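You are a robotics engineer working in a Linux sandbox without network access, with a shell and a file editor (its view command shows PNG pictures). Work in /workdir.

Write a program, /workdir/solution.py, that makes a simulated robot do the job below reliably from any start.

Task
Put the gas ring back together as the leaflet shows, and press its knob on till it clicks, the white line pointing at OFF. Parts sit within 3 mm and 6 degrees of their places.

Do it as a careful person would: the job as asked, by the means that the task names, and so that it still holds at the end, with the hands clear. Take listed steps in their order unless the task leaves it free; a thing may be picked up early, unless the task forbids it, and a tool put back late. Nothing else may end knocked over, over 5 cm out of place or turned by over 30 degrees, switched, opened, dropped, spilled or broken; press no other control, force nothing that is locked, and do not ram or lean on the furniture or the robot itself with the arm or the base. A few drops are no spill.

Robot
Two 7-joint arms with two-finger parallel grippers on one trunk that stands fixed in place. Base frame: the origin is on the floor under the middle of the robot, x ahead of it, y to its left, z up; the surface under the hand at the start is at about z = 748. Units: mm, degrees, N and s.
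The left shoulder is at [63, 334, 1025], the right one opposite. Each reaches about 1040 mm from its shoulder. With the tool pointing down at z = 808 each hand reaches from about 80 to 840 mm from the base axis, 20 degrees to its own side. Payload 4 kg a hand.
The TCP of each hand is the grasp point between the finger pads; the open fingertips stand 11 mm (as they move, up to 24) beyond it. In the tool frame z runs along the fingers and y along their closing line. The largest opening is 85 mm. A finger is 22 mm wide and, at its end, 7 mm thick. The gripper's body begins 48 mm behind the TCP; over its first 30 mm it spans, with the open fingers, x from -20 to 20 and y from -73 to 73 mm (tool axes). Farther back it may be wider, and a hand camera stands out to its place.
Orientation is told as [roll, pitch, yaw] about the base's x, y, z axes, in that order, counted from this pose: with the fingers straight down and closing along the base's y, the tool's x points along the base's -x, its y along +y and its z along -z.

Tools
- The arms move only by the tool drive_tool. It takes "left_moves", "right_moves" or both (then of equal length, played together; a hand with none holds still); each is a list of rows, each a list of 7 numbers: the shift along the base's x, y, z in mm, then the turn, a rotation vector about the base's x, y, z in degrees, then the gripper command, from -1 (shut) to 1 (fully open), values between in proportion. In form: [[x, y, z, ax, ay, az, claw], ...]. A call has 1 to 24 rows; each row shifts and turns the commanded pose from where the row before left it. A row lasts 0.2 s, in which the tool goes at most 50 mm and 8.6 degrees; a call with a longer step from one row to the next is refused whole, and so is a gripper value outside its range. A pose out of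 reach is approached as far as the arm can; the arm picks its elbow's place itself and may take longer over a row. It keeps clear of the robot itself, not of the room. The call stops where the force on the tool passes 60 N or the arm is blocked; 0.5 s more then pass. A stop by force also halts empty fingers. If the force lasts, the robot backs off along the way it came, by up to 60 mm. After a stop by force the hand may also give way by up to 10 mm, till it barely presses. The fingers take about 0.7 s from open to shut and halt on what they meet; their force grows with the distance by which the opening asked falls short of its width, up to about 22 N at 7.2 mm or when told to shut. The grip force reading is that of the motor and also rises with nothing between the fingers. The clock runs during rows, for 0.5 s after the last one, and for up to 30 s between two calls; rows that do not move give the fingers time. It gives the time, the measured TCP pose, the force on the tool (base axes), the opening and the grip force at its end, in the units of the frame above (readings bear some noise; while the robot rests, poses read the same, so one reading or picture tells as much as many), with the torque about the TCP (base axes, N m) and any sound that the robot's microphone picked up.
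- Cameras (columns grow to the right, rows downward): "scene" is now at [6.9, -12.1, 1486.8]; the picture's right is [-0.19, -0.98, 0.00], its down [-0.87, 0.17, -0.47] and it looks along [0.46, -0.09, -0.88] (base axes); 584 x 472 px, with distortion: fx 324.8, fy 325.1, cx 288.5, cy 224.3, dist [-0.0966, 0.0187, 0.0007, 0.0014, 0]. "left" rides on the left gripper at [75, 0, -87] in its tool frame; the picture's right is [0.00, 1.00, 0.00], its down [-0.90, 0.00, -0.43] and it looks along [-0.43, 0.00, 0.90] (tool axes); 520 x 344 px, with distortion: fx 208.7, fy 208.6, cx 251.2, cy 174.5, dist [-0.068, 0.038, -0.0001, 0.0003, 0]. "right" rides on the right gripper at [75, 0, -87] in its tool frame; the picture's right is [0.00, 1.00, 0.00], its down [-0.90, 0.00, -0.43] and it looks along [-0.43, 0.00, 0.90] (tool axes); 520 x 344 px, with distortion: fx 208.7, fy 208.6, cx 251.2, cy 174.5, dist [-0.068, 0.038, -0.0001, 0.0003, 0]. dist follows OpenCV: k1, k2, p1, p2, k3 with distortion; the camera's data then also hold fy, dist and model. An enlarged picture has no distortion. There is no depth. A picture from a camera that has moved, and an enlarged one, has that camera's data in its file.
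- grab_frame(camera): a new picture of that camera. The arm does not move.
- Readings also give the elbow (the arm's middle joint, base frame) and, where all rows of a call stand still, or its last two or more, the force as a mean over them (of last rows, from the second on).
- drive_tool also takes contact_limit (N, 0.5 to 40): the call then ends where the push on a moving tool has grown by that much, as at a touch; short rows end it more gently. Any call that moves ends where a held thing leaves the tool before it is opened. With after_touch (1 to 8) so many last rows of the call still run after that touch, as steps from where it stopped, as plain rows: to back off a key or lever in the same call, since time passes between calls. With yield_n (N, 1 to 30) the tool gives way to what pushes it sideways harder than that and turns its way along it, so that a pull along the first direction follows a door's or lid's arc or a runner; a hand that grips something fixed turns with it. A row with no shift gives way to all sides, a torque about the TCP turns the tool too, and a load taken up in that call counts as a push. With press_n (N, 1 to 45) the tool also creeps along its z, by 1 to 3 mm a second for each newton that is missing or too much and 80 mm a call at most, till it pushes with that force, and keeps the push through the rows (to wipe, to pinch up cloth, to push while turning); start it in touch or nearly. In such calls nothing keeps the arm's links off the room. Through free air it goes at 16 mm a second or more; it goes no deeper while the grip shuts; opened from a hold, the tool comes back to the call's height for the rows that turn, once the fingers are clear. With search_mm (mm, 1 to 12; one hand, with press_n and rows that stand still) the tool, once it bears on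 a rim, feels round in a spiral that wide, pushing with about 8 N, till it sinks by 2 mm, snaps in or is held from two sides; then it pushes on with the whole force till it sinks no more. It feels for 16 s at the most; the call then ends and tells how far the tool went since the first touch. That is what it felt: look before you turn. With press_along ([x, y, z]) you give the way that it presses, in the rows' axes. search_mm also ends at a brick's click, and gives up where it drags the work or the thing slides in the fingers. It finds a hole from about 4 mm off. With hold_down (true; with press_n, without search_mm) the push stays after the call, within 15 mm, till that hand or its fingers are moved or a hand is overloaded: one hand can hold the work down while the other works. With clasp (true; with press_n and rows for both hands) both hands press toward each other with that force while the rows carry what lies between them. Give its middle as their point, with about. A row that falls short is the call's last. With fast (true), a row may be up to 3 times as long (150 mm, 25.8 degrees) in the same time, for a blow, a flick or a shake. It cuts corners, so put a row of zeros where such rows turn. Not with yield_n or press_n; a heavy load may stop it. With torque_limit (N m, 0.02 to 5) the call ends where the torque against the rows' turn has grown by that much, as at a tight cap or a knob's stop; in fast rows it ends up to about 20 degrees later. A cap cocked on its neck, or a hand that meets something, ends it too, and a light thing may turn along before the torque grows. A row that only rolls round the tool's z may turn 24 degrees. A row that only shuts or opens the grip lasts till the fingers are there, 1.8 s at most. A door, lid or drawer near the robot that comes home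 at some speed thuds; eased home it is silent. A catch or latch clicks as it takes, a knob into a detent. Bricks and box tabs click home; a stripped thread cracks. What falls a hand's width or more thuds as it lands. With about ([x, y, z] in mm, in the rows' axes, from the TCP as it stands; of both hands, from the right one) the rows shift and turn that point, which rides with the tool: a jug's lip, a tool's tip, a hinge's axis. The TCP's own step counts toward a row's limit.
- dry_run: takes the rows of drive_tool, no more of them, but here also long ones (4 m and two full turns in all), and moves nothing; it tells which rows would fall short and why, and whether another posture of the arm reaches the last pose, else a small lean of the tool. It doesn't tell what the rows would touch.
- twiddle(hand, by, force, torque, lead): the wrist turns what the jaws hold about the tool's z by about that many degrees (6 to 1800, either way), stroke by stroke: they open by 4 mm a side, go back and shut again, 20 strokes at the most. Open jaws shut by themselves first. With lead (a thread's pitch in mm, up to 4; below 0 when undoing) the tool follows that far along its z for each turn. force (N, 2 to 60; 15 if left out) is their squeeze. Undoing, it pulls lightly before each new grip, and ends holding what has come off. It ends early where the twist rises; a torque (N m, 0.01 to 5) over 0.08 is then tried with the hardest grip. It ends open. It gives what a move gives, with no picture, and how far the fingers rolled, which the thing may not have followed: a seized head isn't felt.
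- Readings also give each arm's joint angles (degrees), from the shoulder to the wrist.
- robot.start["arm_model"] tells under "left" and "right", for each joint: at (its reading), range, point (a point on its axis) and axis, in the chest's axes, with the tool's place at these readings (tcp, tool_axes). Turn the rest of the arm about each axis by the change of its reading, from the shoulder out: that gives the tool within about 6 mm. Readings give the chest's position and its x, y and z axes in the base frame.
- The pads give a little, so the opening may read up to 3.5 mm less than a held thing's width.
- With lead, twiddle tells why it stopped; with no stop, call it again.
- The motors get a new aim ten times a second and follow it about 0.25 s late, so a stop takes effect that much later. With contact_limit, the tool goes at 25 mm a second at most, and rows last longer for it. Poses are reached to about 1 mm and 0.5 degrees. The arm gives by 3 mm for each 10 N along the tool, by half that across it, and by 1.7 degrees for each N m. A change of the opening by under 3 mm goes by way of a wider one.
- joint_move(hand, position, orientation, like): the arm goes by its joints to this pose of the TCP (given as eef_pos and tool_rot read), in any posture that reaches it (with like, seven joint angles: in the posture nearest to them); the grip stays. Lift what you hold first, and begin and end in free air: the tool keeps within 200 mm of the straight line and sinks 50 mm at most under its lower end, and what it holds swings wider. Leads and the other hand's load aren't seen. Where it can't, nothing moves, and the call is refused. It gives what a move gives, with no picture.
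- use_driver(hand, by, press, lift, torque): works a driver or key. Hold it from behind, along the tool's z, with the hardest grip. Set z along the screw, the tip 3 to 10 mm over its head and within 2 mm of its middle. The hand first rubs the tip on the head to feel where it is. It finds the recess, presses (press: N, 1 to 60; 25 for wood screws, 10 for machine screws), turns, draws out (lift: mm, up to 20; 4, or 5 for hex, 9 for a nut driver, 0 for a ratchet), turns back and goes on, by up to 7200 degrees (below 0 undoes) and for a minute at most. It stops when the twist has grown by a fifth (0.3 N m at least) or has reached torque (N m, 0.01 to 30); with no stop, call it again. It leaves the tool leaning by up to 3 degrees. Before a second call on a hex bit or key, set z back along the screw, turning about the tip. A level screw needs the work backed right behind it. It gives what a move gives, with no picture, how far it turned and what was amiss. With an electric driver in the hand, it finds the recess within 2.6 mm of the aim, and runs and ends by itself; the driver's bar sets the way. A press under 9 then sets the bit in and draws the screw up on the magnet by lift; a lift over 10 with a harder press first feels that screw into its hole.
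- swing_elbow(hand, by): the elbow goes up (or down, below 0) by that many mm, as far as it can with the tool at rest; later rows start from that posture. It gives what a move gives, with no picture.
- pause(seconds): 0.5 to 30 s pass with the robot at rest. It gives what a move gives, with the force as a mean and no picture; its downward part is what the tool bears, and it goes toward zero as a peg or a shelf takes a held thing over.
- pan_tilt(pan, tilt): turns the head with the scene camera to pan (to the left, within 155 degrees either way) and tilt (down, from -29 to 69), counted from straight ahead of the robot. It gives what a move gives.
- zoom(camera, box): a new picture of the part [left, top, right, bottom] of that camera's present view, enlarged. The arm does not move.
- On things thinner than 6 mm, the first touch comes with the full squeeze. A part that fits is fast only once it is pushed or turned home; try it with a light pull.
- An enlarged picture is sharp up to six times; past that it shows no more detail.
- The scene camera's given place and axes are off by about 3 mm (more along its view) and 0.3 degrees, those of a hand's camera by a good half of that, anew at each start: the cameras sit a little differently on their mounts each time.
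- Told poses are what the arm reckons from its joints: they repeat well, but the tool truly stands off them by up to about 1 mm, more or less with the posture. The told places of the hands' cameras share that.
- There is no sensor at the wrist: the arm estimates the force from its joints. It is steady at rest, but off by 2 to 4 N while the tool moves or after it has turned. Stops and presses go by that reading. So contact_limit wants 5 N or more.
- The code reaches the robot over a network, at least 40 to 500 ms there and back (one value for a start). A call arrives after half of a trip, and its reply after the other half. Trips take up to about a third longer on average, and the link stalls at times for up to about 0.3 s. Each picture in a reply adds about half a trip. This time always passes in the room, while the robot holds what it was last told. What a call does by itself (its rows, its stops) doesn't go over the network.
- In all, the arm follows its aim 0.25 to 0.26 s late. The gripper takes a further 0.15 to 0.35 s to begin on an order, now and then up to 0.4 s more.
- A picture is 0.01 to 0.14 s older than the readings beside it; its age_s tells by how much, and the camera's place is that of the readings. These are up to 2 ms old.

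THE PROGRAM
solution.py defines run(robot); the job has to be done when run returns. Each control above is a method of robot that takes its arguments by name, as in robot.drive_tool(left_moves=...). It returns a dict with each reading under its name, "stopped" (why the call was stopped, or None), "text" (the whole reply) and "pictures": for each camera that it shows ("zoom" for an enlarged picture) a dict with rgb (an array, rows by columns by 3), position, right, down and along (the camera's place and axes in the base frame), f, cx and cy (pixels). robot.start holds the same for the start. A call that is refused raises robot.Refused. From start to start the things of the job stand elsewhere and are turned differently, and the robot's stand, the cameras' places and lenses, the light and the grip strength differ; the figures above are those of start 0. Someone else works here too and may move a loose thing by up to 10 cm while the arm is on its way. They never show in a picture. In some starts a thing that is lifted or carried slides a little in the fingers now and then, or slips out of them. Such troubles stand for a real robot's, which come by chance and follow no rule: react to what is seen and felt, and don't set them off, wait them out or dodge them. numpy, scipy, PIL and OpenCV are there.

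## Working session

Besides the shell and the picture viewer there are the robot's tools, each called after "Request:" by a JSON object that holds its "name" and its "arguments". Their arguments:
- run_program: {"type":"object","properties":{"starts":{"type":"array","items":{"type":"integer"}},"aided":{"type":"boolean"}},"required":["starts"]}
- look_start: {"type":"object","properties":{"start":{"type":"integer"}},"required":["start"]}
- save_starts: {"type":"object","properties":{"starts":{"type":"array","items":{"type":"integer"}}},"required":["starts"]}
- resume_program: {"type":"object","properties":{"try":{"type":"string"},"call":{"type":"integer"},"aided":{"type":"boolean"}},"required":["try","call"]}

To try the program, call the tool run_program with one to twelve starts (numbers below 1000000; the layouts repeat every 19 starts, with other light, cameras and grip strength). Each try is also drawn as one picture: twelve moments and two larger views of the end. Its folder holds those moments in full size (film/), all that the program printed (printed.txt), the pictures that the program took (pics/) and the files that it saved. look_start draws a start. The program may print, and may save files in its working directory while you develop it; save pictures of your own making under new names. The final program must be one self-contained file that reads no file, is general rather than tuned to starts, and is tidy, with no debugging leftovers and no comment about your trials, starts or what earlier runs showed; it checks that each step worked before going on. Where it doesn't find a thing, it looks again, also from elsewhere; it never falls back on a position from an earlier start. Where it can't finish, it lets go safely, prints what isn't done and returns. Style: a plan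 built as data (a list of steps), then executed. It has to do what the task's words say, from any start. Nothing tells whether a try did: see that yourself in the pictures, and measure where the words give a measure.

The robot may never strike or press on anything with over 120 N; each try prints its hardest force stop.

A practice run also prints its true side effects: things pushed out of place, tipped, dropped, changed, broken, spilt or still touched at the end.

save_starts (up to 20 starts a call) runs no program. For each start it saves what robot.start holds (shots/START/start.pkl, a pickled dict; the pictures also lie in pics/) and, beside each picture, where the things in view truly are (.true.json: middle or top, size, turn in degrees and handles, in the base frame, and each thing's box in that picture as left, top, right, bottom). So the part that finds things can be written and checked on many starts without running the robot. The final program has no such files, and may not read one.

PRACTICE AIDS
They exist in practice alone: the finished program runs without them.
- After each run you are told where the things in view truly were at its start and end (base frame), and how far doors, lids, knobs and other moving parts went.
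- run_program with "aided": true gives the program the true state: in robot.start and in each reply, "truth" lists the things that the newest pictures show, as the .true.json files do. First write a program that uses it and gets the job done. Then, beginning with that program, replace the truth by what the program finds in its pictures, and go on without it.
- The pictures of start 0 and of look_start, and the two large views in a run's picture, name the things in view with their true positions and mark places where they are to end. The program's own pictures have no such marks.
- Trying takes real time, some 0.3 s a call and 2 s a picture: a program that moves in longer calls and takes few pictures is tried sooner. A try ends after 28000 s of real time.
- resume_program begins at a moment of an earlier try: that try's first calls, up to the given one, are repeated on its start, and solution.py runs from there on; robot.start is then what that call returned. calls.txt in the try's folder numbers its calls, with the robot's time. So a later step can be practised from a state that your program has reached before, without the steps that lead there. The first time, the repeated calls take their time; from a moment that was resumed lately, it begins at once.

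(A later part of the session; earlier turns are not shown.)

View /workdir/runs/011_start14/film.png

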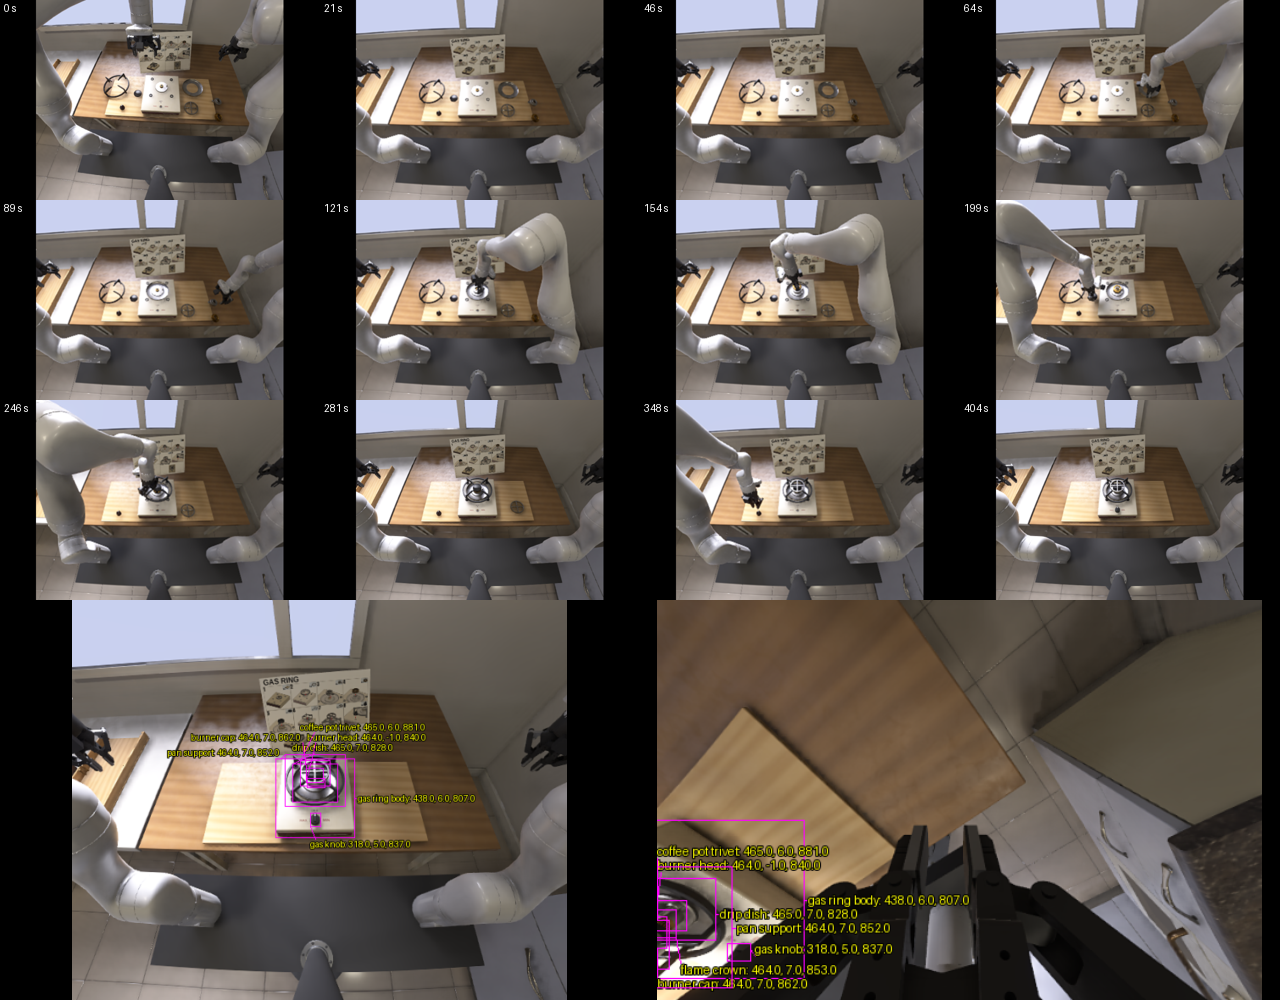

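Request:
{"name": "run_program", "arguments": {"starts": [15,16,17,18,1,2,12,6,5,8,3,4]}}

```text
start 15: the program ran to its end; ended at 301 s after 261 calls; force stops 0; side effects: none; picture: runs/012_start15/film.png
truly, at the start (base frame, mm): gas ring body middle [447.0, -98.0, 807.0], turned -91.0 degrees; drip dish middle [516.0, -334.0, 767.0], turned -91.0 degrees; burner head middle [437.0, -494.0, 767.0], turned 91.0 degrees; flame crown middle [282.0, -474.0, 766.0], turned 161.0 degrees; burner cap middle [325.0, 301.0, 761.0], turned -57.0 degrees; pan support middle [501.0, 161.0, 791.0], turned -91.0 degrees; coffee pot trivet middle [336.0, -366.0, 766.0], turned 101.0 degrees; gas knob middle [265.0, 193.0, 768.0], turned -159.0 degrees; gas ring leaflet middle [757.0, -99.0, 881.0], turned -90.0 degrees; beech pastry board middle [445.0, -98.0, 754.0], turned -91.0 degrees
truly, at the end (base frame, mm): gas ring body middle [447.0, -98.0, 807.0], turned -91.0 degrees; drip dish middle [474.0, -98.0, 828.0], turned -62.0 degrees; burner head middle [474.0, -106.0, 840.0], turned -91.0 degrees; flame crown middle [474.0, -98.0, 853.0], turned -78.0 degrees; burner cap middle [473.0, -97.0, 862.0], turned 151.0 degrees; pan support middle [473.0, -98.0, 852.0], turned -91.0 degrees; coffee pot trivet middle [474.0, -98.0, 881.0], turned 179.0 degrees; gas knob middle [327.0, -96.0, 837.0], turned -90.0 degrees; linen box middle [525.0, 852.0, 770.0], turned -90.0 degrees
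The gas ring is put together.

start 16: the program ran to its end; ended at 264 s after 218 calls; force stops 0; side effects: none; picture: runs/012_start16/film.png
truly, at the start (base frame, mm): gas ring body middle [548.0, 11.0, 807.0], turned -92.0 degrees; drip dish middle [619.0, -243.0, 767.0], turned -148.0 degrees; burner head middle [534.0, -406.0, 759.0], turned -66.0 degrees; flame crown middle [440.0, -374.0, 766.0], turned -119.0 degrees; burner cap middle [415.0, 203.0, 766.0], turned -172.0 degrees; pan support middle [576.0, 379.0, 785.0], turned 106.0 degrees; coffee pot trivet middle [414.0, -215.0, 766.0], turned -129.0 degrees; gas knob middle [408.0, 389.0, 774.0], turned -34.0 degrees; beech pastry board middle [546.0, 11.0, 754.0], turned -92.0 degrees
truly, at the end (base frame, mm): gas ring body middle [548.0, 11.0, 807.0], turned -92.0 degrees; drip dish middle [575.0, 10.0, 828.0], turned -137.0 degrees; burner head middle [575.0, 2.0, 840.0], turned -92.0 degrees; flame crown middle [575.0, 11.0, 853.0], turned -29.0 degrees; burner cap middle [574.0, 11.0, 862.0], turned -173.0 degrees; pan support middle [575.0, 10.0, 852.0], turned 88.0 degrees; coffee pot trivet middle [575.0, 11.0, 881.0], turned 178.0 degrees; gas knob middle [428.0, 15.0, 837.0], turned -92.0 degrees
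The gas ring is put together.

start 17: the program ran to its end; ended at 1034 s after 656 calls; force stops 0; side effects: none; picture: runs/012_start17/film.png
truly, at the start (base frame, mm): gas ring body middle [554.0, 66.0, 807.0], turned -89.0 degrees; drip dish middle [631.0, -168.0, 767.0], turned -89.0 degrees; burner head middle [585.0, -319.0, 770.0], turned 108.0 degrees; flame crown middle [505.0, -346.0, 756.0], turned -4.0 degrees; burner cap middle [421.0, 269.0, 766.0], turned 104.0 degrees; pan support middle [600.0, 326.0, 791.0], turned -89.0 degrees; coffee pot trivet middle [462.0, -209.0, 766.0], turned 114.0 degrees; gas knob middle [382.0, 350.0, 774.0], turned -81.0 degrees; beech pastry board middle [552.0, 66.0, 754.0], turned -89.0 degrees
truly, at the end (base frame, mm): gas ring body middle [554.0, 66.0, 807.0], turned -89.0 degrees; drip dish middle [581.0, 66.0, 828.0], turned -64.0 degrees; burner head middle [582.0, 58.0, 840.0], turned -89.0 degrees; flame crown middle [582.0, 66.0, 853.0], turned 87.0 degrees; burner cap middle [582.0, 66.0, 862.0], turned 118.0 degrees; pan support middle [582.0, 66.0, 852.0], turned -117.0 degrees; coffee pot trivet middle [582.0, 66.0, 881.0], turned 154.0 degrees; gas knob middle [495.0, 264.0, 774.0], turned -34.0 degrees
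flame crown: it is not where it was
burner cap: it slipped out of the fingers
pan support: it slipped out of the fingers
knob: it does not go onto its seat
knob: the gas ring is not where it was
knob: it slipped out of the fingers
knob: it slipped out of the fingers
knob: it does not go onto its seat
knob: the gas ring is not where it was
knob: the gas ring is not where it was
knob: the gas ring is not where it was
Not done: knob

start 18: the program ran to its end; ended at 881 s after 716 calls; force stops 0; side effects: none; picture: runs/012_start18/film.png
truly, at the start (base frame, mm): gas ring body middle [540.0, 92.0, 807.0], turned -89.0 degrees; drip dish middle [617.0, -142.0, 767.0], turned -89.0 degrees; burner head middle [523.0, -302.0, 768.0], turned -110.0 degrees; flame crown middle [374.0, -280.0, 766.0], turned -88.0 degrees; burner cap middle [392.0, 277.0, 766.0], turned 127.0 degrees; pan support middle [575.0, 354.0, 791.0], turned -171.0 degrees; coffee pot trivet middle [461.0, -105.0, 766.0], turned 86.0 degrees; gas knob middle [387.0, 363.0, 774.0], turned -21.0 degrees; beech pastry board middle [538.0, 92.0, 754.0], turned -89.0 degrees; gas ring leaflet middle [872.0, 84.0, 881.0], turned -101.0 degrees
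truly, at the end (base frame, mm): gas ring body middle [541.0, 92.0, 807.0], turned -89.0 degrees; drip dish middle [568.0, 92.0, 828.0], turned -59.0 degrees; burner head middle [569.0, 84.0, 840.0], turned -89.0 degrees; flame crown middle [568.0, 92.0, 853.0], turned -55.0 degrees; burner cap middle [568.0, 92.0, 862.0], turned 113.0 degrees; pan support middle [569.0, 91.0, 852.0], turned -142.0 degrees; coffee pot trivet middle [569.0, 92.0, 881.0], turned 38.0 degrees; gas knob middle [417.0, 338.0, 774.0], turned -16.0 degrees
pan support: it slipped out of the fingers
pan support: it is not in sight
pan support: it is not in sight
knob: it does not go onto its seat
knob: it does not go onto its seat
knob: the gas ring is not where it was
knob: it slipped out of the fingers
knob: the gas ring is not where it was
knob: the gas ring is not where it was
knob: it does not go onto its seat
knob: the gas ring is not where it was
Not done: knob

start 1: the program ran to its end; ended at 257 s after 222 calls; force stops 0; side effects: none; picture: runs/012_start1/film.png
truly, at the start (base frame, mm): gas ring body middle [501.0, -101.0, 807.0], turned -91.0 degrees; drip dish middle [571.0, -337.0, 767.0], turned -91.0 degrees; burner head middle [495.0, -473.0, 771.0], turned -85.0 degrees; flame crown middle [342.0, -425.0, 768.0], turned 45.0 degrees; burner cap middle [392.0, 81.0, 765.0], turned 65.0 degrees; pan support middle [555.0, 158.0, 791.0], turned -91.0 degrees; coffee pot trivet middle [401.0, -308.0, 766.0], turned -91.0 degrees; gas knob middle [377.0, 184.0, 774.0], turned 45.0 degrees; beech pastry board middle [499.0, -101.0, 754.0], turned -91.0 degrees
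truly, at the end (base frame, mm): gas ring body middle [501.0, -101.0, 807.0], turned -91.0 degrees; drip dish middle [528.0, -101.0, 828.0], turned -64.0 degrees; burner head middle [528.0, -110.0, 840.0], turned -91.0 degrees; flame crown middle [528.0, -102.0, 853.0], turned -46.0 degrees; burner cap middle [528.0, -103.0, 862.0], turned 34.0 degrees; pan support middle [529.0, -102.0, 852.0], turned -91.0 degrees; coffee pot trivet middle [528.0, -102.0, 881.0], turned -91.0 degrees; gas knob middle [381.0, -99.0, 837.0], turned -90.0 degrees; linen box middle [575.0, 852.0, 770.0], turned -90.0 degrees
The gas ring is put together.

start 2: the program ran to its end; ended at 298 s after 230 calls; force stops 0; side effects: none; picture: runs/012_start2/film.png
truly, at the start (base frame, mm): gas ring body middle [496.0, 59.0, 807.0], turned -89.0 degrees; drip dish middle [573.0, -175.0, 767.0], turned -89.0 degrees; burner head middle [453.0, -329.0, 769.0], turned -177.0 degrees; flame crown middle [365.0, -299.0, 768.0], turned 8.0 degrees; burner cap middle [334.0, 416.0, 766.0], turned -180.0 degrees; pan support middle [546.0, 357.0, 791.0], turned 170.0 degrees; coffee pot trivet middle [402.0, -150.0, 766.0], turned -89.0 degrees; gas knob middle [382.0, 338.0, 774.0], turned 116.0 degrees; beech pastry board middle [494.0, 59.0, 754.0], turned -89.0 degrees
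truly, at the end (base frame, mm): gas ring body middle [496.0, 59.0, 807.0], turned -89.0 degrees; drip dish middle [524.0, 60.0, 828.0], turned -59.0 degrees; burner head middle [523.0, 52.0, 840.0], turned -89.0 degrees; burner cap middle [525.0, 60.0, 862.0], turned 106.0 degrees; pan support middle [524.0, 59.0, 852.0], turned -179.0 degrees; coffee pot trivet middle [524.0, 60.0, 881.0], turned -89.0 degrees; gas knob middle [376.0, 57.0, 837.0], turned -89.0 degrees
The gas ring is put together.

start 12: the program ran to its end; ended at 495 s after 362 calls; force stops 0; side effects: none; picture: runs/012_start12/film.png
truly, at the start (base frame, mm): gas ring body middle [383.0, 72.0, 807.0], turned -90.0 degrees; drip dish middle [496.0, -257.0, 767.0], turned 12.0 degrees; burner head middle [323.0, -345.0, 759.0], turned 131.0 degrees; flame crown middle [225.0, -312.0, 766.0], turned -75.0 degrees; burner cap middle [247.0, 245.0, 766.0], turned 87.0 degrees; pan support middle [444.0, 360.0, 791.0], turned -92.0 degrees; coffee pot trivet middle [239.0, -142.0, 766.0], turned -51.0 degrees; gas knob middle [255.0, 410.0, 774.0], turned 123.0 degrees; gas ring leaflet middle [681.0, 144.0, 881.0], turned -91.0 degrees; beech pastry board middle [381.0, 72.0, 754.0], turned -90.0 degrees
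truly, at the end (base frame, mm): gas ring body middle [383.0, 72.0, 807.0], turned -90.0 degrees; drip dish middle [411.0, 71.0, 828.0], turned 42.0 degrees; burner head middle [410.0, 62.0, 840.0], turned -90.0 degrees; flame crown middle [410.0, 70.0, 853.0], turned -32.0 degrees; burner cap middle [411.0, 70.0, 862.0], turned 57.0 degrees; pan support middle [410.0, 72.0, 852.0], turned -90.0 degrees; coffee pot trivet middle [410.0, 72.0, 881.0], turned 0.0 degrees; gas knob middle [263.0, 72.0, 837.0], turned -92.0 degrees
flame crown: it does not sit right
knob: it does not go onto its seat
The gas ring is put together.

start 6: the program ran to its end; ended at 379 s after 305 calls; force stops 0; side effects: none; picture: runs/012_start6/film.png
truly, at the start (base frame, mm): gas ring body middle [479.0, 137.0, 807.0], turned -90.0 degrees; drip dish middle [552.0, -98.0, 767.0], turned -90.0 degrees; burner head middle [450.0, -281.0, 759.0], turned 157.0 degrees; flame crown middle [347.0, -267.0, 763.0], turned 111.0 degrees; burner cap middle [322.0, 311.0, 766.0], turned 163.0 degrees; pan support middle [552.0, 471.0, 785.0], turned -173.0 degrees; coffee pot trivet middle [382.0, -71.0, 766.0], turned -90.0 degrees; gas knob middle [382.0, 508.0, 774.0], turned -72.0 degrees; beech pastry board middle [477.0, 137.0, 754.0], turned -90.0 degrees
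truly, at the end (base frame, mm): gas ring body middle [479.0, 137.0, 807.0], turned -90.0 degrees; drip dish middle [507.0, 136.0, 828.0], turned -60.0 degrees; burner head middle [506.0, 129.0, 840.0], turned -88.0 degrees; flame crown middle [506.0, 137.0, 853.0], turned -6.0 degrees; burner cap middle [506.0, 137.0, 862.0], turned -123.0 degrees; pan support middle [506.0, 136.0, 852.0], turned 180.0 degrees; coffee pot trivet middle [506.0, 136.0, 881.0], turned 0.0 degrees; gas knob middle [359.0, 137.0, 837.0], turned -90.0 degrees
drip dish: it is not where it was
burner head: it has swivelled in the fingers
The gas ring is put together.

start 5: the program ran to its end; ended at 320 s after 254 calls; force stops 0; side effects: none; picture: runs/012_start5/film.png
truly, at the start (base frame, mm): gas ring body middle [481.0, 122.0, 807.0], turned -90.0 degrees; drip dish middle [572.0, -133.0, 767.0], turned -16.0 degrees; burner head middle [394.0, -192.0, 771.0], turned -94.0 degrees; flame crown middle [346.0, -286.0, 756.0], turned 121.0 degrees; burner cap middle [361.0, 353.0, 766.0], turned -81.0 degrees; pan support middle [532.0, 382.0, 791.0], turned -90.0 degrees; coffee pot trivet middle [384.0, -86.0, 766.0], turned -90.0 degrees; gas knob middle [359.0, 450.0, 774.0], turned 54.0 degrees; beech pastry board middle [479.0, 122.0, 754.0], turned -90.0 degrees
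truly, at the end (base frame, mm): gas ring body middle [481.0, 122.0, 807.0], turned -90.0 degrees; drip dish middle [508.0, 121.0, 828.0], turned -2.0 degrees; burner head middle [507.0, 114.0, 840.0], turned -90.0 degrees; flame crown middle [508.0, 122.0, 853.0], turned 166.0 degrees; burner cap middle [507.0, 122.0, 862.0], turned 165.0 degrees; pan support middle [508.0, 122.0, 852.0], turned -90.0 degrees; coffee pot trivet middle [509.0, 122.0, 881.0], turned 0.0 degrees; gas knob middle [361.0, 123.0, 837.0], turned -90.0 degrees
burner cap: it slipped out of the fingers
The gas ring is put together.

start 8: the program ran to its end; ended at 282 s after 209 calls; force stops 0; side effects: none; picture: runs/012_start8/film.png
truly, at the start (base frame, mm): gas ring body middle [606.0, 41.0, 807.0], turned -90.0 degrees; drip dish middle [678.0, -194.0, 767.0], turned -90.0 degrees; burner head middle [490.0, -273.0, 771.0], turned 57.0 degrees; flame crown middle [510.0, -377.0, 756.0], turned -42.0 degrees; burner cap middle [449.0, 287.0, 766.0], turned -8.0 degrees; pan support middle [657.0, 301.0, 791.0], turned -90.0 degrees; coffee pot trivet middle [508.0, -166.0, 766.0], turned -90.0 degrees; gas knob middle [424.0, 356.0, 769.0], turned -98.0 degrees; beech pastry board middle [604.0, 41.0, 754.0], turned -90.0 degrees
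truly, at the end (base frame, mm): gas ring body middle [606.0, 41.0, 807.0], turned -90.0 degrees; drip dish middle [633.0, 42.0, 828.0], turned -75.0 degrees; burner head middle [633.0, 33.0, 840.0], turned -90.0 degrees; flame crown middle [633.0, 42.0, 853.0], turned -57.0 degrees; burner cap middle [634.0, 42.0, 862.0], turned -38.0 degrees; pan support middle [633.0, 41.0, 852.0], turned -90.0 degrees; coffee pot trivet middle [634.0, 42.0, 881.0], turned -1.0 degrees; gas knob middle [486.0, 42.0, 837.0], turned -90.0 degrees
The gas ring is put together.

start 3: the program ran to its end; ended at 359 s after 248 calls; force stops 0; side effects: none; picture: runs/012_start3/film.png
truly, at the start (base frame, mm): gas ring body middle [531.0, 72.0, 807.0], turned -91.0 degrees; drip dish middle [602.0, -164.0, 767.0], turned -91.0 degrees; burner head middle [496.0, -341.0, 759.0], turned 130.0 degrees; flame crown middle [360.0, -284.0, 768.0], turned -162.0 degrees; burner cap middle [419.0, 250.0, 765.0], turned 25.0 degrees; pan support middle [584.0, 331.0, 791.0], turned -91.0 degrees; coffee pot trivet middle [432.0, -135.0, 766.0], turned -91.0 degrees; gas knob middle [413.0, 397.0, 774.0], turned -14.0 degrees; beech pastry board middle [529.0, 72.0, 754.0], turned -91.0 degrees
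truly, at the end (base frame, mm): gas ring body middle [531.0, 72.0, 807.0], turned -91.0 degrees; drip dish middle [559.0, 71.0, 828.0], turned -61.0 degrees; burner head middle [558.0, 63.0, 840.0], turned -91.0 degrees; flame crown middle [559.0, 72.0, 853.0], turned -162.0 degrees; burner cap middle [558.0, 72.0, 862.0], turned 39.0 degrees; pan support middle [558.0, 72.0, 852.0], turned -90.0 degrees; coffee pot trivet middle [558.0, 72.0, 881.0], turned -1.0 degrees; gas knob middle [411.0, 73.0, 837.0], turned -91.0 degrees
The gas ring is put together.

start 4: the program ran to its end; ended at 298 s after 217 calls; force stops 0; side effects: none; picture: runs/012_start4/film.png
truly, at the start (base frame, mm): gas ring body middle [518.0, -41.0, 807.0], turned 87.0 degrees; drip dish middle [621.0, -387.0, 767.0], turned 76.0 degrees; burner head middle [426.0, -374.0, 771.0], turned 101.0 degrees; flame crown middle [406.0, -479.0, 756.0], turned -105.0 degrees; burner cap middle [434.0, 174.0, 766.0], turned 83.0 degrees; pan support middle [614.0, 297.0, 785.0], turned -99.0 degrees; coffee pot trivet middle [444.0, -263.0, 766.0], turned -91.0 degrees; gas knob middle [434.0, 317.0, 774.0], turned -70.0 degrees; beech pastry board middle [542.0, -57.0, 754.0], turned -91.0 degrees
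truly, at the end (base frame, mm): gas ring body middle [518.0, -41.0, 807.0], turned 87.0 degrees; drip dish middle [491.0, -39.0, 828.0], turned 118.0 degrees; burner head middle [491.0, -31.0, 840.0], turned 87.0 degrees; flame crown middle [491.0, -39.0, 853.0], turned -4.0 degrees; burner cap middle [492.0, -39.0, 862.0], turned 64.0 degrees; pan support middle [492.0, -40.0, 852.0], turned -93.0 degrees; coffee pot trivet middle [492.0, -39.0, 881.0], turned -93.0 degrees; gas knob middle [638.0, -48.0, 837.0], turned 87.0 degrees
The gas ring is put together.
```

```bash
cd /workdir; grep -n -E 'SETBACK|MOVE|thing|pan_support|misfit.*support' runs/012_start17/log.txt | sed -E 's/ +/ /g; s/\[ /[/g' | awk '/MOVE pan support/{f=1} f' | head -60 | cut -c1-180
```

```text
214:[282.7] MOVE pan support left gripcost 0.0 w 68.9 pick [550.46 376.29 824.36] -134 [0. -0.] strain 0.8 crowd 0.0 place -134 [-0. -0.] strain 0.9 crowd 2.5 cpu 0.1
216:[288.6] see v098_locate_pan_support match 0.73 seen 0.91 [600.19 326.77 758.99] yaw -44.2 tilt 0.1 d [0.28 -2.06 -1.45] [-0.22 0.4 -0.06]
218:[290.9] see v099_locate_pan_support match 0.72 seen 0.85 [600.05 326.67 758.85] yaw -44.2 tilt 0.1 d [-0.14 -0.1 -0.14] [0.02 -0. 0.01]
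219:[290.9] misfit attempt carry_out pan support [260.44 -60.14 0.26 0.11]
221:[294.2] see v100_follow_pan_support match 0.73 seen 0.71 [599.87 326.44 759.14] yaw -44.2 tilt 0.2 d [-0.19 -0.23 0.29] [-0.08 0.09 0.02]
224:[298.5] SETBACK it slipped out of the fingers
227:[304.1] see v101_thing match 0.46 seen 1.00 [580.58 66.91 821. ] yaw -140.7 tilt 0.0 d [2.08 1.91 0. ] [0. 0.01 11.28]
228:[304.1] see v102_thing match 0.68 seen 0.90 [548.66 67.23 760.03] yaw 0.6 tilt 0.0 d [-0.52 4.16 0.03] [0.03 -0.02 -0.41]
229:[304.1] see v103_thing match 0.56 seen 0.89 [787.65 38.28 748.02] yaw -0.1 tilt 0.0 d [3.67 3.81 0.02] [0.01 -0.02 -0.14]
230:[304.1] see v104_locate_pan_support match 0.69 seen 0.87 [600.34 323.51 764.25] yaw -44.5 tilt 0.4 d [0.48 -2.92 5.11] [0.31 -0.51 -0.29]
233:[304.1] MOVE pan support left gripcost 0.0 w 68.9 pick [555.26 276.3 823.85] 136 [0. -0.] strain 0.8 crowd 0.0 place 84 [0. 0.] strain 0.9 crowd 2.6 cpu 0.1
235:[318.0] see v107_locate_pan_support match 0.73 seen 0.80 [603.96 323.69 758.59] yaw -44.6 tilt 0.1 d [0.38 -1.64 -1.66] [-0.11 0.3 -0.16]
237:[320.2] see v108_locate_pan_support match 0.72 seen 0.71 [604.08 323.62 758.93] yaw -44.7 tilt 0.1 d [0.12 -0.07 0.34] [0.03 0.01 -0.02]
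238:[320.2] misfit attempt carry_out pan support [257.78 -62.08 0.13 38.94]
240:[323.5] see v109_follow_pan_support match 0.72 seen 0.57 [604.24 323.68 758.74] yaw -44.7 tilt 0.2 d [0.16 0.06 -0.19] [0.07 0.03 -0.02]
244:[332.0] see v110_follow_pan_support match 0.71 seen 0.70 [577.95 67.65 862.87] yaw -95.9 tilt 3.5 d [-3.18 0.09 -5.85] [0.24 3.51 -0.16]
245:[332.0] see v111_thing match 0.37 seen 0.76 [581.52 66.67 820.5 ] yaw -138.0 tilt 0.9 d [0.93 -0.25 -0.5 ] [-0.47 0.77 2.67]
246:[332.0] see v112_thing match 0.39 seen 0.75 [581.55 66.72 820.34] yaw -117.3 tilt 0.9 d [0.97 -0.19 -0.66] [-0.46 0.78 23.39]
247:[332.0] misfit gauge place pan support [4.13 42.49 2.94 23.5 ]
249:[335.7] see v113_follow_pan_support match 0.67 seen 0.70 [581.3 66.27 830.6 ] yaw -72.7 tilt 1.2 d [-0.06 -0.5 -0.21] [-0.08 0.15 -0.16]
250:[335.7] see v114_thing match 0.40 seen 0.60 [581.07 66.92 820.75] yaw -118.2 tilt 1.2 d [-0.49 0.19 0.41] [-0.19 0.21 -0.82]
251:[335.7] misfit gauge line_up pan support [0.79 9.84 0.12 0.43]
253:[338.0] see v115_follow_pan_support match 0.68 seen 0.70 [581.38 66.5 829.7 ] yaw -73.2 tilt 1.4 d [0.58 0.16 0.16] [-0.1 -0.09 0.01]
254:[338.0] see v116_thing match 0.41 seen 0.59 [581.38 66.92 820.94] yaw -118.7 tilt 1.2 d [0.32 0.01 0.19] [-0. -0. -0.54]
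255:[338.0] misfit gauge line_up pan support [0.56 8.76 0.31 0.49]
257:[340.5] see v117_follow_pan_support match 0.68 seen 0.70 [580.93 65.95 827.62] yaw -73.7 tilt 1.3 d [-0.26 -0.15 0.23] [-0.16 -0.12 -0.01]
258:[340.5] see v118_thing match 0.42 seen 0.58 [580.9 66.62 820.81] yaw -118.0 tilt 1.2 d [-0.48 -0.3 -0.13] [0.01 -0. 0.73]
259:[340.5] misfit gauge line_up pan support [0.77 6.8 0.11 0.75]
261:[342.8] see v119_follow_pan_support match 0.68 seen 0.70 [580.59 65.59 826.77] yaw -73.2 tilt 1.5 d [-0.17 0.07 -0.61] [-0.08 0. -0.03]
262:[342.8] see v120_thing match 0.42 seen 0.58 [581.05 66.78 820.98] yaw -117.5 tilt 1.2 d [0.15 0.16 0.18] [0.14 0.16 0.44]
263:[342.8] misfit gauge line_up pan support [1.38 5.77 0.33 0.71]
265:[345.9] see v121_follow_pan_support match 0.67 seen 0.68 [582.13 66.52 821.37] yaw -72.7 tilt 0.8 d [0.17 -0.27 0.05] [-0.11 -0.08 -0.07]
266:[345.9] see v122_thing match 0.41 seen 0.54 [581.07 66.87 820.82] yaw -117.2 tilt 1.2 d [0.03 0.08 -0.16] [-0.01 -0.05 0.33]
267:[345.9] misfit gauge place pan support [1.11 0.56 0.57 0.49]
271:[352.1] see v123_follow_pan_support match 0.70 seen 0.87 [582.66 66.52 819.84] yaw -72.6 tilt 0.2 d [0.62 -0.24 -1.49] [0.57 -0.6 0.05]
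272:[352.1] see v124_thing match 0.40 seen 0.73 [581.61 66.95 820.2 ] yaw -115.6 tilt 1.5 d [0.54 0.09 -0.62] [-0.33 0.09 1.61]
273:[352.1] misfit check attempt pan support [1.14 -0.34 1.6 1.96]
275:[358.1] MOVE trivet right gripcost 0.7 w 6.0 pick [471.96 -203.83 788.41] -156 [4. -9.] strain 0.6 crowd 0.0 place -116 [8. -3.] strain 1.1 crowd 0.4 cpu 0.2
289:[379.7] see v129_thing match 0.47 seen 0.54 [581.06 66.76 821.48] yaw -115.7 tilt 0.3 d [-0.55 -0.19 1.28] [0.76 -0.84 -0.1 ]
293:[382.2] see v131_thing match 0.48 seen 0.56 [581.09 67.03 821.48] yaw -115.6 tilt 0.1 d [0.03 0.27 0.01] [0.29 -0.14 0.07]
297:[384.5] see v133_thing match 0.48 seen 0.56 [581.06 66.83 821.48] yaw -115.6 tilt 0.1 d [-0.02 -0.2 -0. ] [0.03 -0.1 -0. ]
301:[388.6] see v135_thing match 0.47 seen 0.53 [581.48 66.96 821.48] yaw -115.5 tilt 0.2 d [0.42 0.13 -0. ] [0.08 0.13 0.09]
308:[395.4] see v137_thing match 0.47 seen 0.56 [581.5 67.31 821.24] yaw -115.5 tilt 0.2 d [0.01 0.35 -0.25] [0.04 -0.04 0.02]
311:[401.8] MOVE knob left gripcost 0.0 w 10.8 pick [380.05 352.54 800.84] -169 [1. 1.] strain 0.6 crowd 0.0 place 64 [0. 0.] strain 1.3 crowd 1.4 cpu 0.1
323:[422.6] see v142_thing match 0.41 seen 0.32 [580.45 66.67 820.19] yaw -115.5 tilt 0.3 d [-1.04 -0.64 -1.04] [-0.33 0.13 -0.02]
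327:[425.3] see v144_thing match 0.46 seen 0.27 [580.73 66.6 820.12] yaw -115.4 tilt 0.3 d [0.27 -0.08 -0.07] [0.09 0.09 0.12]
335:[437.8] see v146_thing match 0.43 seen 0.25 [580.8 66.61 820.24] yaw -115.5 tilt 0.4 d [0.08 0.02 0.12] [-0.03 0.07 -0.05]
339:[441.1] see v148_thing match 0.46 seen 0.27 [580.63 66.69 820.07] yaw -115.5 tilt 0.3 d [-0.17 0.08 -0.17] [0.05 -0.04 0. ]
343:[444.1] see v150_thing match 0.41 seen 0.26 [580.58 66.65 820.18] yaw -115.5 tilt 0.4 d [-0.05 -0.04 0.11] [0.02 0.09 -0.02]
351:[457.6] see v152_thing match 0.39 seen 0.24 [580.7 66.7 820.13] yaw -115.5 tilt 0.5 d [0.12 0.05 -0.05] [-0.04 0.08 0.02]
355:[460.9] see v154_thing match 0.43 seen 0.27 [581.04 66.63 820.04] yaw -115.5 tilt 0.5 d [0.34 -0.08 -0.09] [0.03 0.04 -0.05]
359:[463.2] see v156_thing match 0.42 seen 0.26 [580.93 66.47 820.1 ] yaw -115.5 tilt 0.5 d [-0.11 -0.15 0.05] [0.02 0. 0.02]
367:[475.6] see v158_thing match 0.40 seen 0.25 [581.05 66.57 820.07] yaw -115.5 tilt 0.4 d [0.13 0.1 -0.03] [0.02 -0.09 0.01]
371:[479.0] see v160_thing match 0.42 seen 0.27 [580.73 66.63 820.05] yaw -115.5 tilt 0.4 d [-0.32 0.06 -0.02] [-0.01 -0.06 -0.06]
375:[481.3] see v162_thing match 0.41 seen 0.26 [580.94 66.61 820.09] yaw -115.5 tilt 0.5 d [0.21 -0.02 0.04] [0.06 0.08 0.04]
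383:[493.9] see v164_thing match 0.39 seen 0.24 [581.09 66.6 820. ] yaw -115.5 tilt 0.5 d [0.15 -0.01 -0.09] [-0.04 0.04 0.01]
387:[497.2] see v166_thing match 0.41 seen 0.27 [581.01 66.6 820.11] yaw -115.5 tilt 0.5 d [-0.08 -0.01 0.1 ] [-0.01 0.05 -0.02]
389:[497.2] SETBACK it does not go onto its seat
396:[516.0] see v167_thing match 0.52 seen 1.00 [581.62 66.91 821. ] yaw 154.4 tilt 0.0 d [3.12 1.91 0. ] [-0.03 -0. 10.37]
397:[516.0] see v168_thing match 0.68 seen 0.90 [548.89 67.47 760.04] yaw 0.6 tilt 0.1 d [0.72 2.7 0.04] [0.05 -0.05 0.56]
```

```bash
cd /workdir && grep -n -E 'SETBACK|MOVE|thing|pan_support|misfit.*support' runs/012_start18/log.txt | sed -E 's/ +/ /g; s/\[ /[/g' | awk '/MOVE pan support/{f=1} f' | grep -v -E 'locate_pan_support match 0.[012]' | head -70 | cut -c1-170
```

```text
159:[172.1] MOVE pan support left gripcost 0.0 w 68.9 pick [516.42 392.34 824.47] -126 [-0. 0.] strain 0.8 crowd 0.0 place -134 [-0. 0.] strain 0.9 crowd 2.5 cpu 0.1
161:[177.2] see v069_locate_pan_support match 0.75 seen 0.90 [575.19 353.62 759.43] yaw -36.1 tilt 0.3 d [3.86 1.87 -0.86] [0.09 -0.57 -0.06]
163:[178.9] see v070_locate_pan_support match 0.75 seen 0.83 [575.19 353.66 759.22] yaw -36.1 tilt 0.3 d [-0. 0.04 -0.2 ] [-0.02 0.03 0.05]
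164:[178.9] misfit attempt carry_out pan support [261.49 -59.23 0.39 8.04]
166:[181.6] see v071_follow_pan_support match 0.75 seen 0.68 [574.88 353.49 759.41] yaw -36.1 tilt 0.3 d [-0.31 -0.17 0.19] [-0. 0.04 -0.02]
170:[186.2] SETBACK it slipped out of the fingers
172:[194.7] see v072_thing match 0.37 seen 1.00 [567.93 91.24 821. ] yaw 62.7 tilt 0.0 d [2.43 0.24 0. ] [-0.01 0.02 110.74]
173:[194.7] see v073_thing match 0.37 seen 1.00 [567.27 93. 821. ] yaw 75.0 tilt 0.0 d [-11.23 47.5 0. ] [-0.01 0.04 142.98]
174:[194.7] see v074_thing match 0.36 seen 1.00 [569.32 87.8 821. ] yaw 156.1 tilt 0.0 d [3.82 3.3 0. ] [-0.02 -0.01 -155.95]
175:[194.7] see v075_thing match 0.37 seen 1.00 [568.92 91.99 821. ] yaw 118.9 tilt 0.0 d [3.42 0.99 -0. ] [-0.03 -0. -133.13]
176:[194.7] SETBACK it is not in sight
177:[194.7] see v076_thing match 0.38 seen 1.00 [567.86 91.23 821. ] yaw 74.8 tilt 0.0 d [2.36 0.23 0. ] [-0.01 0.02 122.75]
178:[194.7] see v077_thing match 0.38 seen 1.00 [567.14 93.6 821. ] yaw 61.3 tilt 0.0 d [14.64 2.6 -0. ] [-0.02 0.01 -2.69]
179:[194.7] see v078_thing match 0.78 seen 0.94 [536.7 93. 759.99] yaw 0.9 tilt 0.0 d [5.86 4.1 -0.01] [-0.03 0.02 -0.08]
180:[194.7] see v079_thing match 0.86 seen 0.98 [781.74 104.59 748.01] yaw -11.2 tilt 0.0 d [0.5 5.3 0.01] [0.01 0.01 -1.16]
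187:[194.7] see v086_locate_pan_support match 0.36 seen 1.00 [529.77 92.96 861.88] yaw -44.5 tilt 2.7 d [15.99 2.43 -17.13] [-2.72 -0.11 -44.52]
194:[194.7] see v093_thing match 0.37 seen 1.00 [568.47 88.09 821. ] yaw 53.1 tilt 0.0 d [2.97 -2.91 -0. ] [-0.02 0.03 97.09]
195:[194.7] see v094_thing match 0.38 seen 1.00 [569.17 91.61 821. ] yaw 153.1 tilt 0.0 d [10.17 0.61 -0. ] [-0.01 0.02 -2.91]
196:[194.7] SETBACK it is not in sight
197:[194.7] see v095_thing match 0.39 seen 1.00 [568.42 91.44 821. ] yaw -138.4 tilt 0.0 d [9.42 0.44 0. ] [-0.01 0.01 153.56]
198:[194.7] see v096_thing match 0.79 seen 0.90 [537.17 90.98 760. ] yaw 1.0 tilt 0.0 d [1.06 2.33 -0. ] [-0.01 0.01 0.01]
199:[194.7] see v097_thing match 0.83 seen 0.91 [783.47 101.59 748.01] yaw -10.5 tilt 0.0 d [3.46 5.13 0.01] [0.02 -0. -0.52]
206:[194.7] see v104_locate_pan_support match 0.70 seen 1.00 [562.12 101.2 826.65] yaw -43.6 tilt 0.3 d [22.35 3.07 -24.35] [-0.32 0.11 -43.56]
209:[194.7] MOVE pan support left gripcost 0.0 w 68.9 pick [609.49 151.05 890.32] 136 [-0. 0.] strain 1.0 crowd 0.1 place 177 [-0. -0.] strain 0.9 crowd 2.6 cpu 0.1
211:[243.3] see v107_locate_pan_support match 0.69 seen 0.90 [562.85 102.19 826.13] yaw -43.6 tilt 0.1 d [0.73 0.99 -0.52] [0.14 -0.13 -0.02]
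213:[244.8] see v108_locate_pan_support match 0.69 seen 0.83 [562.86 101.92 826.23] yaw -43.5 tilt 0.3 d [0.01 -0.26 0.1 ] [-0.1 0.06 0.03]
214:[244.8] misfit attempt carry_out pan support [11.86 5.23 0.25 40.1 ]
216:[247.5] see v109_follow_pan_support match 0.69 seen 0.69 [562.53 102.31 826.11] yaw -43.6 tilt 0.2 d [-0.33 0.38 -0.12] [0.19 0.06 -0.08]
221:[254.3] see v110_follow_pan_support match 0.68 seen 0.68 [568.81 92.08 869.52] yaw -3.7 tilt 0.2 d [-0.2 0.47 0.21] [-0.04 -0.09 -0.33]
222:[254.3] see v111_thing match 0.35 seen 0.81 [567.69 91.64 819.73] yaw -136.8 tilt 0.4 d [-0.73 0.2 -1.27] [0.38 0.06 1.63]
223:[254.3] see v112_thing match 0.40 seen 0.74 [567.62 91.84 819.62] yaw -108.9 tilt 0.3 d [-0.8 0.4 -1.38] [0.29 0.07 29.57]
224:[254.3] misfit gauge place pan support [1.17 49.9 0.53 29.77]
226:[257.2] see v113_follow_pan_support match 0.70 seen 0.68 [567.33 92.62 829.94] yaw 26.1 tilt 0.6 d [0.42 0.26 0.29] [0.05 -0.2 0.04]
227:[257.2] see v114_thing match 0.37 seen 0.62 [568.09 92.24 820.17] yaw -107.4 tilt 0.5 d [0.47 0.4 0.55] [0.22 0.13 1.5 ]
228:[257.2] see v115_thing match 0.38 seen 0.64 [568.01 92.07 820.3 ] yaw -141.4 tilt 0.6 d [0.39 0.23 0.68] [0.15 0.32 -32.47]
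229:[257.2] misfit gauge line_up pan support [0.96 9.63 0.12 32.48]
231:[259.8] see v116_follow_pan_support match 0.68 seen 0.68 [569.46 92.47 829.25] yaw -6.1 tilt 0.6 d [0.45 0.44 -0.45] [-0.13 -0.14 0.27]
232:[259.8] see v117_thing match 0.41 seen 0.58 [567.63 91.99 820.63] yaw -141.6 tilt 0.7 d [-0.38 -0.08 0.33] [0.18 -0.08 -0.25]
233:[259.8] misfit gauge line_up pan support [1.9 8.61 0.66 0.49]
235:[261.3] see v118_follow_pan_support match 0.68 seen 0.68 [568.4 91.84 827.94] yaw -6.6 tilt 0.6 d [0.55 -0.01 0.06] [0.03 -0.11 0.11]
236:[261.3] see v119_thing match 0.39 seen 0.59 [567.92 92.07 820.5 ] yaw -141.6 tilt 0.8 d [0.29 0.08 -0.14] [0.07 -0. 0.04]
237:[261.3] misfit gauge line_up pan support [0.47 7.45 0.21 0.05]
239:[263.8] see v120_follow_pan_support match 0.68 seen 0.67 [567.86 91.62 821.11] yaw -6.4 tilt 0.4 d [0.08 0.02 0.34] [-0.01 -0.05 -0. ]
240:[263.8] see v121_thing match 0.42 seen 0.56 [567.54 92.2 820.86] yaw -142.0 tilt 0.7 d [-0.38 0.13 0.37] [-0.1 0.17 -0.41]
241:[263.8] misfit gauge place pan support [0.66 0.25 0.39 0.55]
245:[268.3] see v122_follow_pan_support match 0.70 seen 0.84 [568.57 91.33 820.1 ] yaw -6.6 tilt 0.2 d [0.8 -0.26 -1.04] [-0.49 -0.31 -0.12]
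246:[268.3] see v123_thing match 0.40 seen 0.73 [567.64 91.54 819.51] yaw -142.4 tilt 0.4 d [0.1 -0.66 -1.35] [-0.26 -0.36 -0.39]
247:[268.3] misfit check attempt pan support [0.92 0.5 0.63 0.77]
248:[268.3] MOVE trivet left gripcost 0.0 w 6.0 pick [441.62 -105.49 788.12] 176 [-1. 0.] strain 1.0 crowd 0.0 place 128 [0. -0.] strain 1.0 crowd 0.7 cpu 0.2
260:[284.3] see v128_thing match 0.49 seen 0.68 [567.54 92.06 820.1 ] yaw -142.3 tilt 0.0 d [-0.14 0.49 0.5 ] [-0.36 0.06 0.07]
264:[285.8] see v130_thing match 0.49 seen 0.64 [567.62 91.77 819.97] yaw -142.4 tilt 0.1 d [0.09 -0.29 -0.13] [-0.05 0.06 -0.09]
268:[287.3] see v132_thing match 0.50 seen 0.64 [567.57 91.92 820.17] yaw -142.4 tilt 0.1 d [-0.06 0.16 0.2 ] [-0.09 0.01 0.03]
272:[290.5] see v134_thing match 0.50 seen 0.63 [567.56 91.92 820.02] yaw -142.5 tilt 0.2 d [-0.01 -0.01 -0.15] [0.12 0.08 -0.16]
278:[294.9] see v136_thing match 0.52 seen 0.79 [567.5 91.83 819.95] yaw -142.3 tilt 0.1 d [-0.06 -0.09 -0.08] [-0.05 -0.09 0.23]
280:[294.9] MOVE knob left gripcost 0.0 w 10.8 pick [383.81 361.16 800.93] -111 [-0. 0.] strain 0.6 crowd 0.0 place 38 [-0. 0.] strain 2.3 crowd 1.4 cpu 0.1
292:[319.1] see v141_thing match 0.46 seen 0.32 [567.74 92.06 819.62] yaw -142.3 tilt 0.1 d [0.24 0.23 -0.32] [0.13 -0. -0.01]
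296:[320.9] see v143_thing match 0.48 seen 0.28 [567.74 91.88 819.58] yaw -142.3 tilt 0.3 d [-0. -0.18 -0.04] [0.19 -0.16 0.03]
300:[322.3] see v145_thing match 0.48 seen 0.27 [567.69 92.19 819.46] yaw -142.4 tilt 0.3 d [-0.04 0.32 -0.14] [-0.05 -0.07 -0.12]
304:[323.7] see v147_thing match 0.49 seen 0.27 [567.67 92.07 819.35] yaw -142.3 tilt 0.2 d [0.03 -0.08 -0.25] [-0.02 0.07 0.04]
312:[334.1] see v149_thing match 0.46 seen 0.26 [567.72 91.91 819.54] yaw -142.4 tilt 0.4 d [0.16 -0.08 -0.06] [0.07 -0.12 -0.01]
316:[336.4] see v151_thing match 0.47 seen 0.28 [567.82 92.04 819.48] yaw -142.3 tilt 0.3 d [0.13 0.16 -0.12] [0. 0.08 0.01]
320:[337.8] see v153_thing match 0.48 seen 0.27 [567.63 92.19 819.33] yaw -142.3 tilt 0.3 d [-0.15 0.19 -0.27] [0. 0.06 0.03]
324:[339.2] see v155_thing match 0.47 seen 0.27 [567.6 92.13 819.35] yaw -142.3 tilt 0.3 d [0.08 0.02 -0.25] [-0.01 0.01 0.01]
328:[340.6] see v157_thing match 0.49 seen 0.27 [567.83 91.9 819.65] yaw -142.3 tilt 0.3 d [0.35 -0.16 0.05] [-0.01 0. -0. ]
332:[342.2] see v159_thing match 0.48 seen 0.27 [567.73 91.96 819.72] yaw -142.3 tilt 0.3 d [-0.1 0.06 0.07] [0.03 0.03 0.03]
340:[352.2] see v161_thing match 0.44 seen 0.27 [567.76 91.88 819.63] yaw -142.3 tilt 0.3 d [0.03 -0.07 -0.09] [-0.01 -0. -0.01]
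344:[354.7] see v163_thing match 0.47 seen 0.29 [567.83 92.14 819.47] yaw -142.3 tilt 0.3 d [0.07 0.26 -0.15] [0.03 -0.02 0.03]
348:[356.3] see v165_thing match 0.49 seen 0.28 [567.86 91.93 819.46] yaw -142.3 tilt 0.4 d [0.1 -0.18 -0.14] [0.06 0.02 -0. ]
356:[367.1] see v167_thing match 0.47 seen 0.26 [567.75 92.22 819.4 ] yaw -142.3 tilt 0.4 d [-0.05 0.32 -0.2 ] [0.02 -0.08 -0.03]
360:[369.5] see v169_thing match 0.47 seen 0.28 [567.75 92.07 819.75] yaw -142.3 tilt 0.4 d [0.11 -0.09 0.15] [-0.06 0.11 0.01]
```

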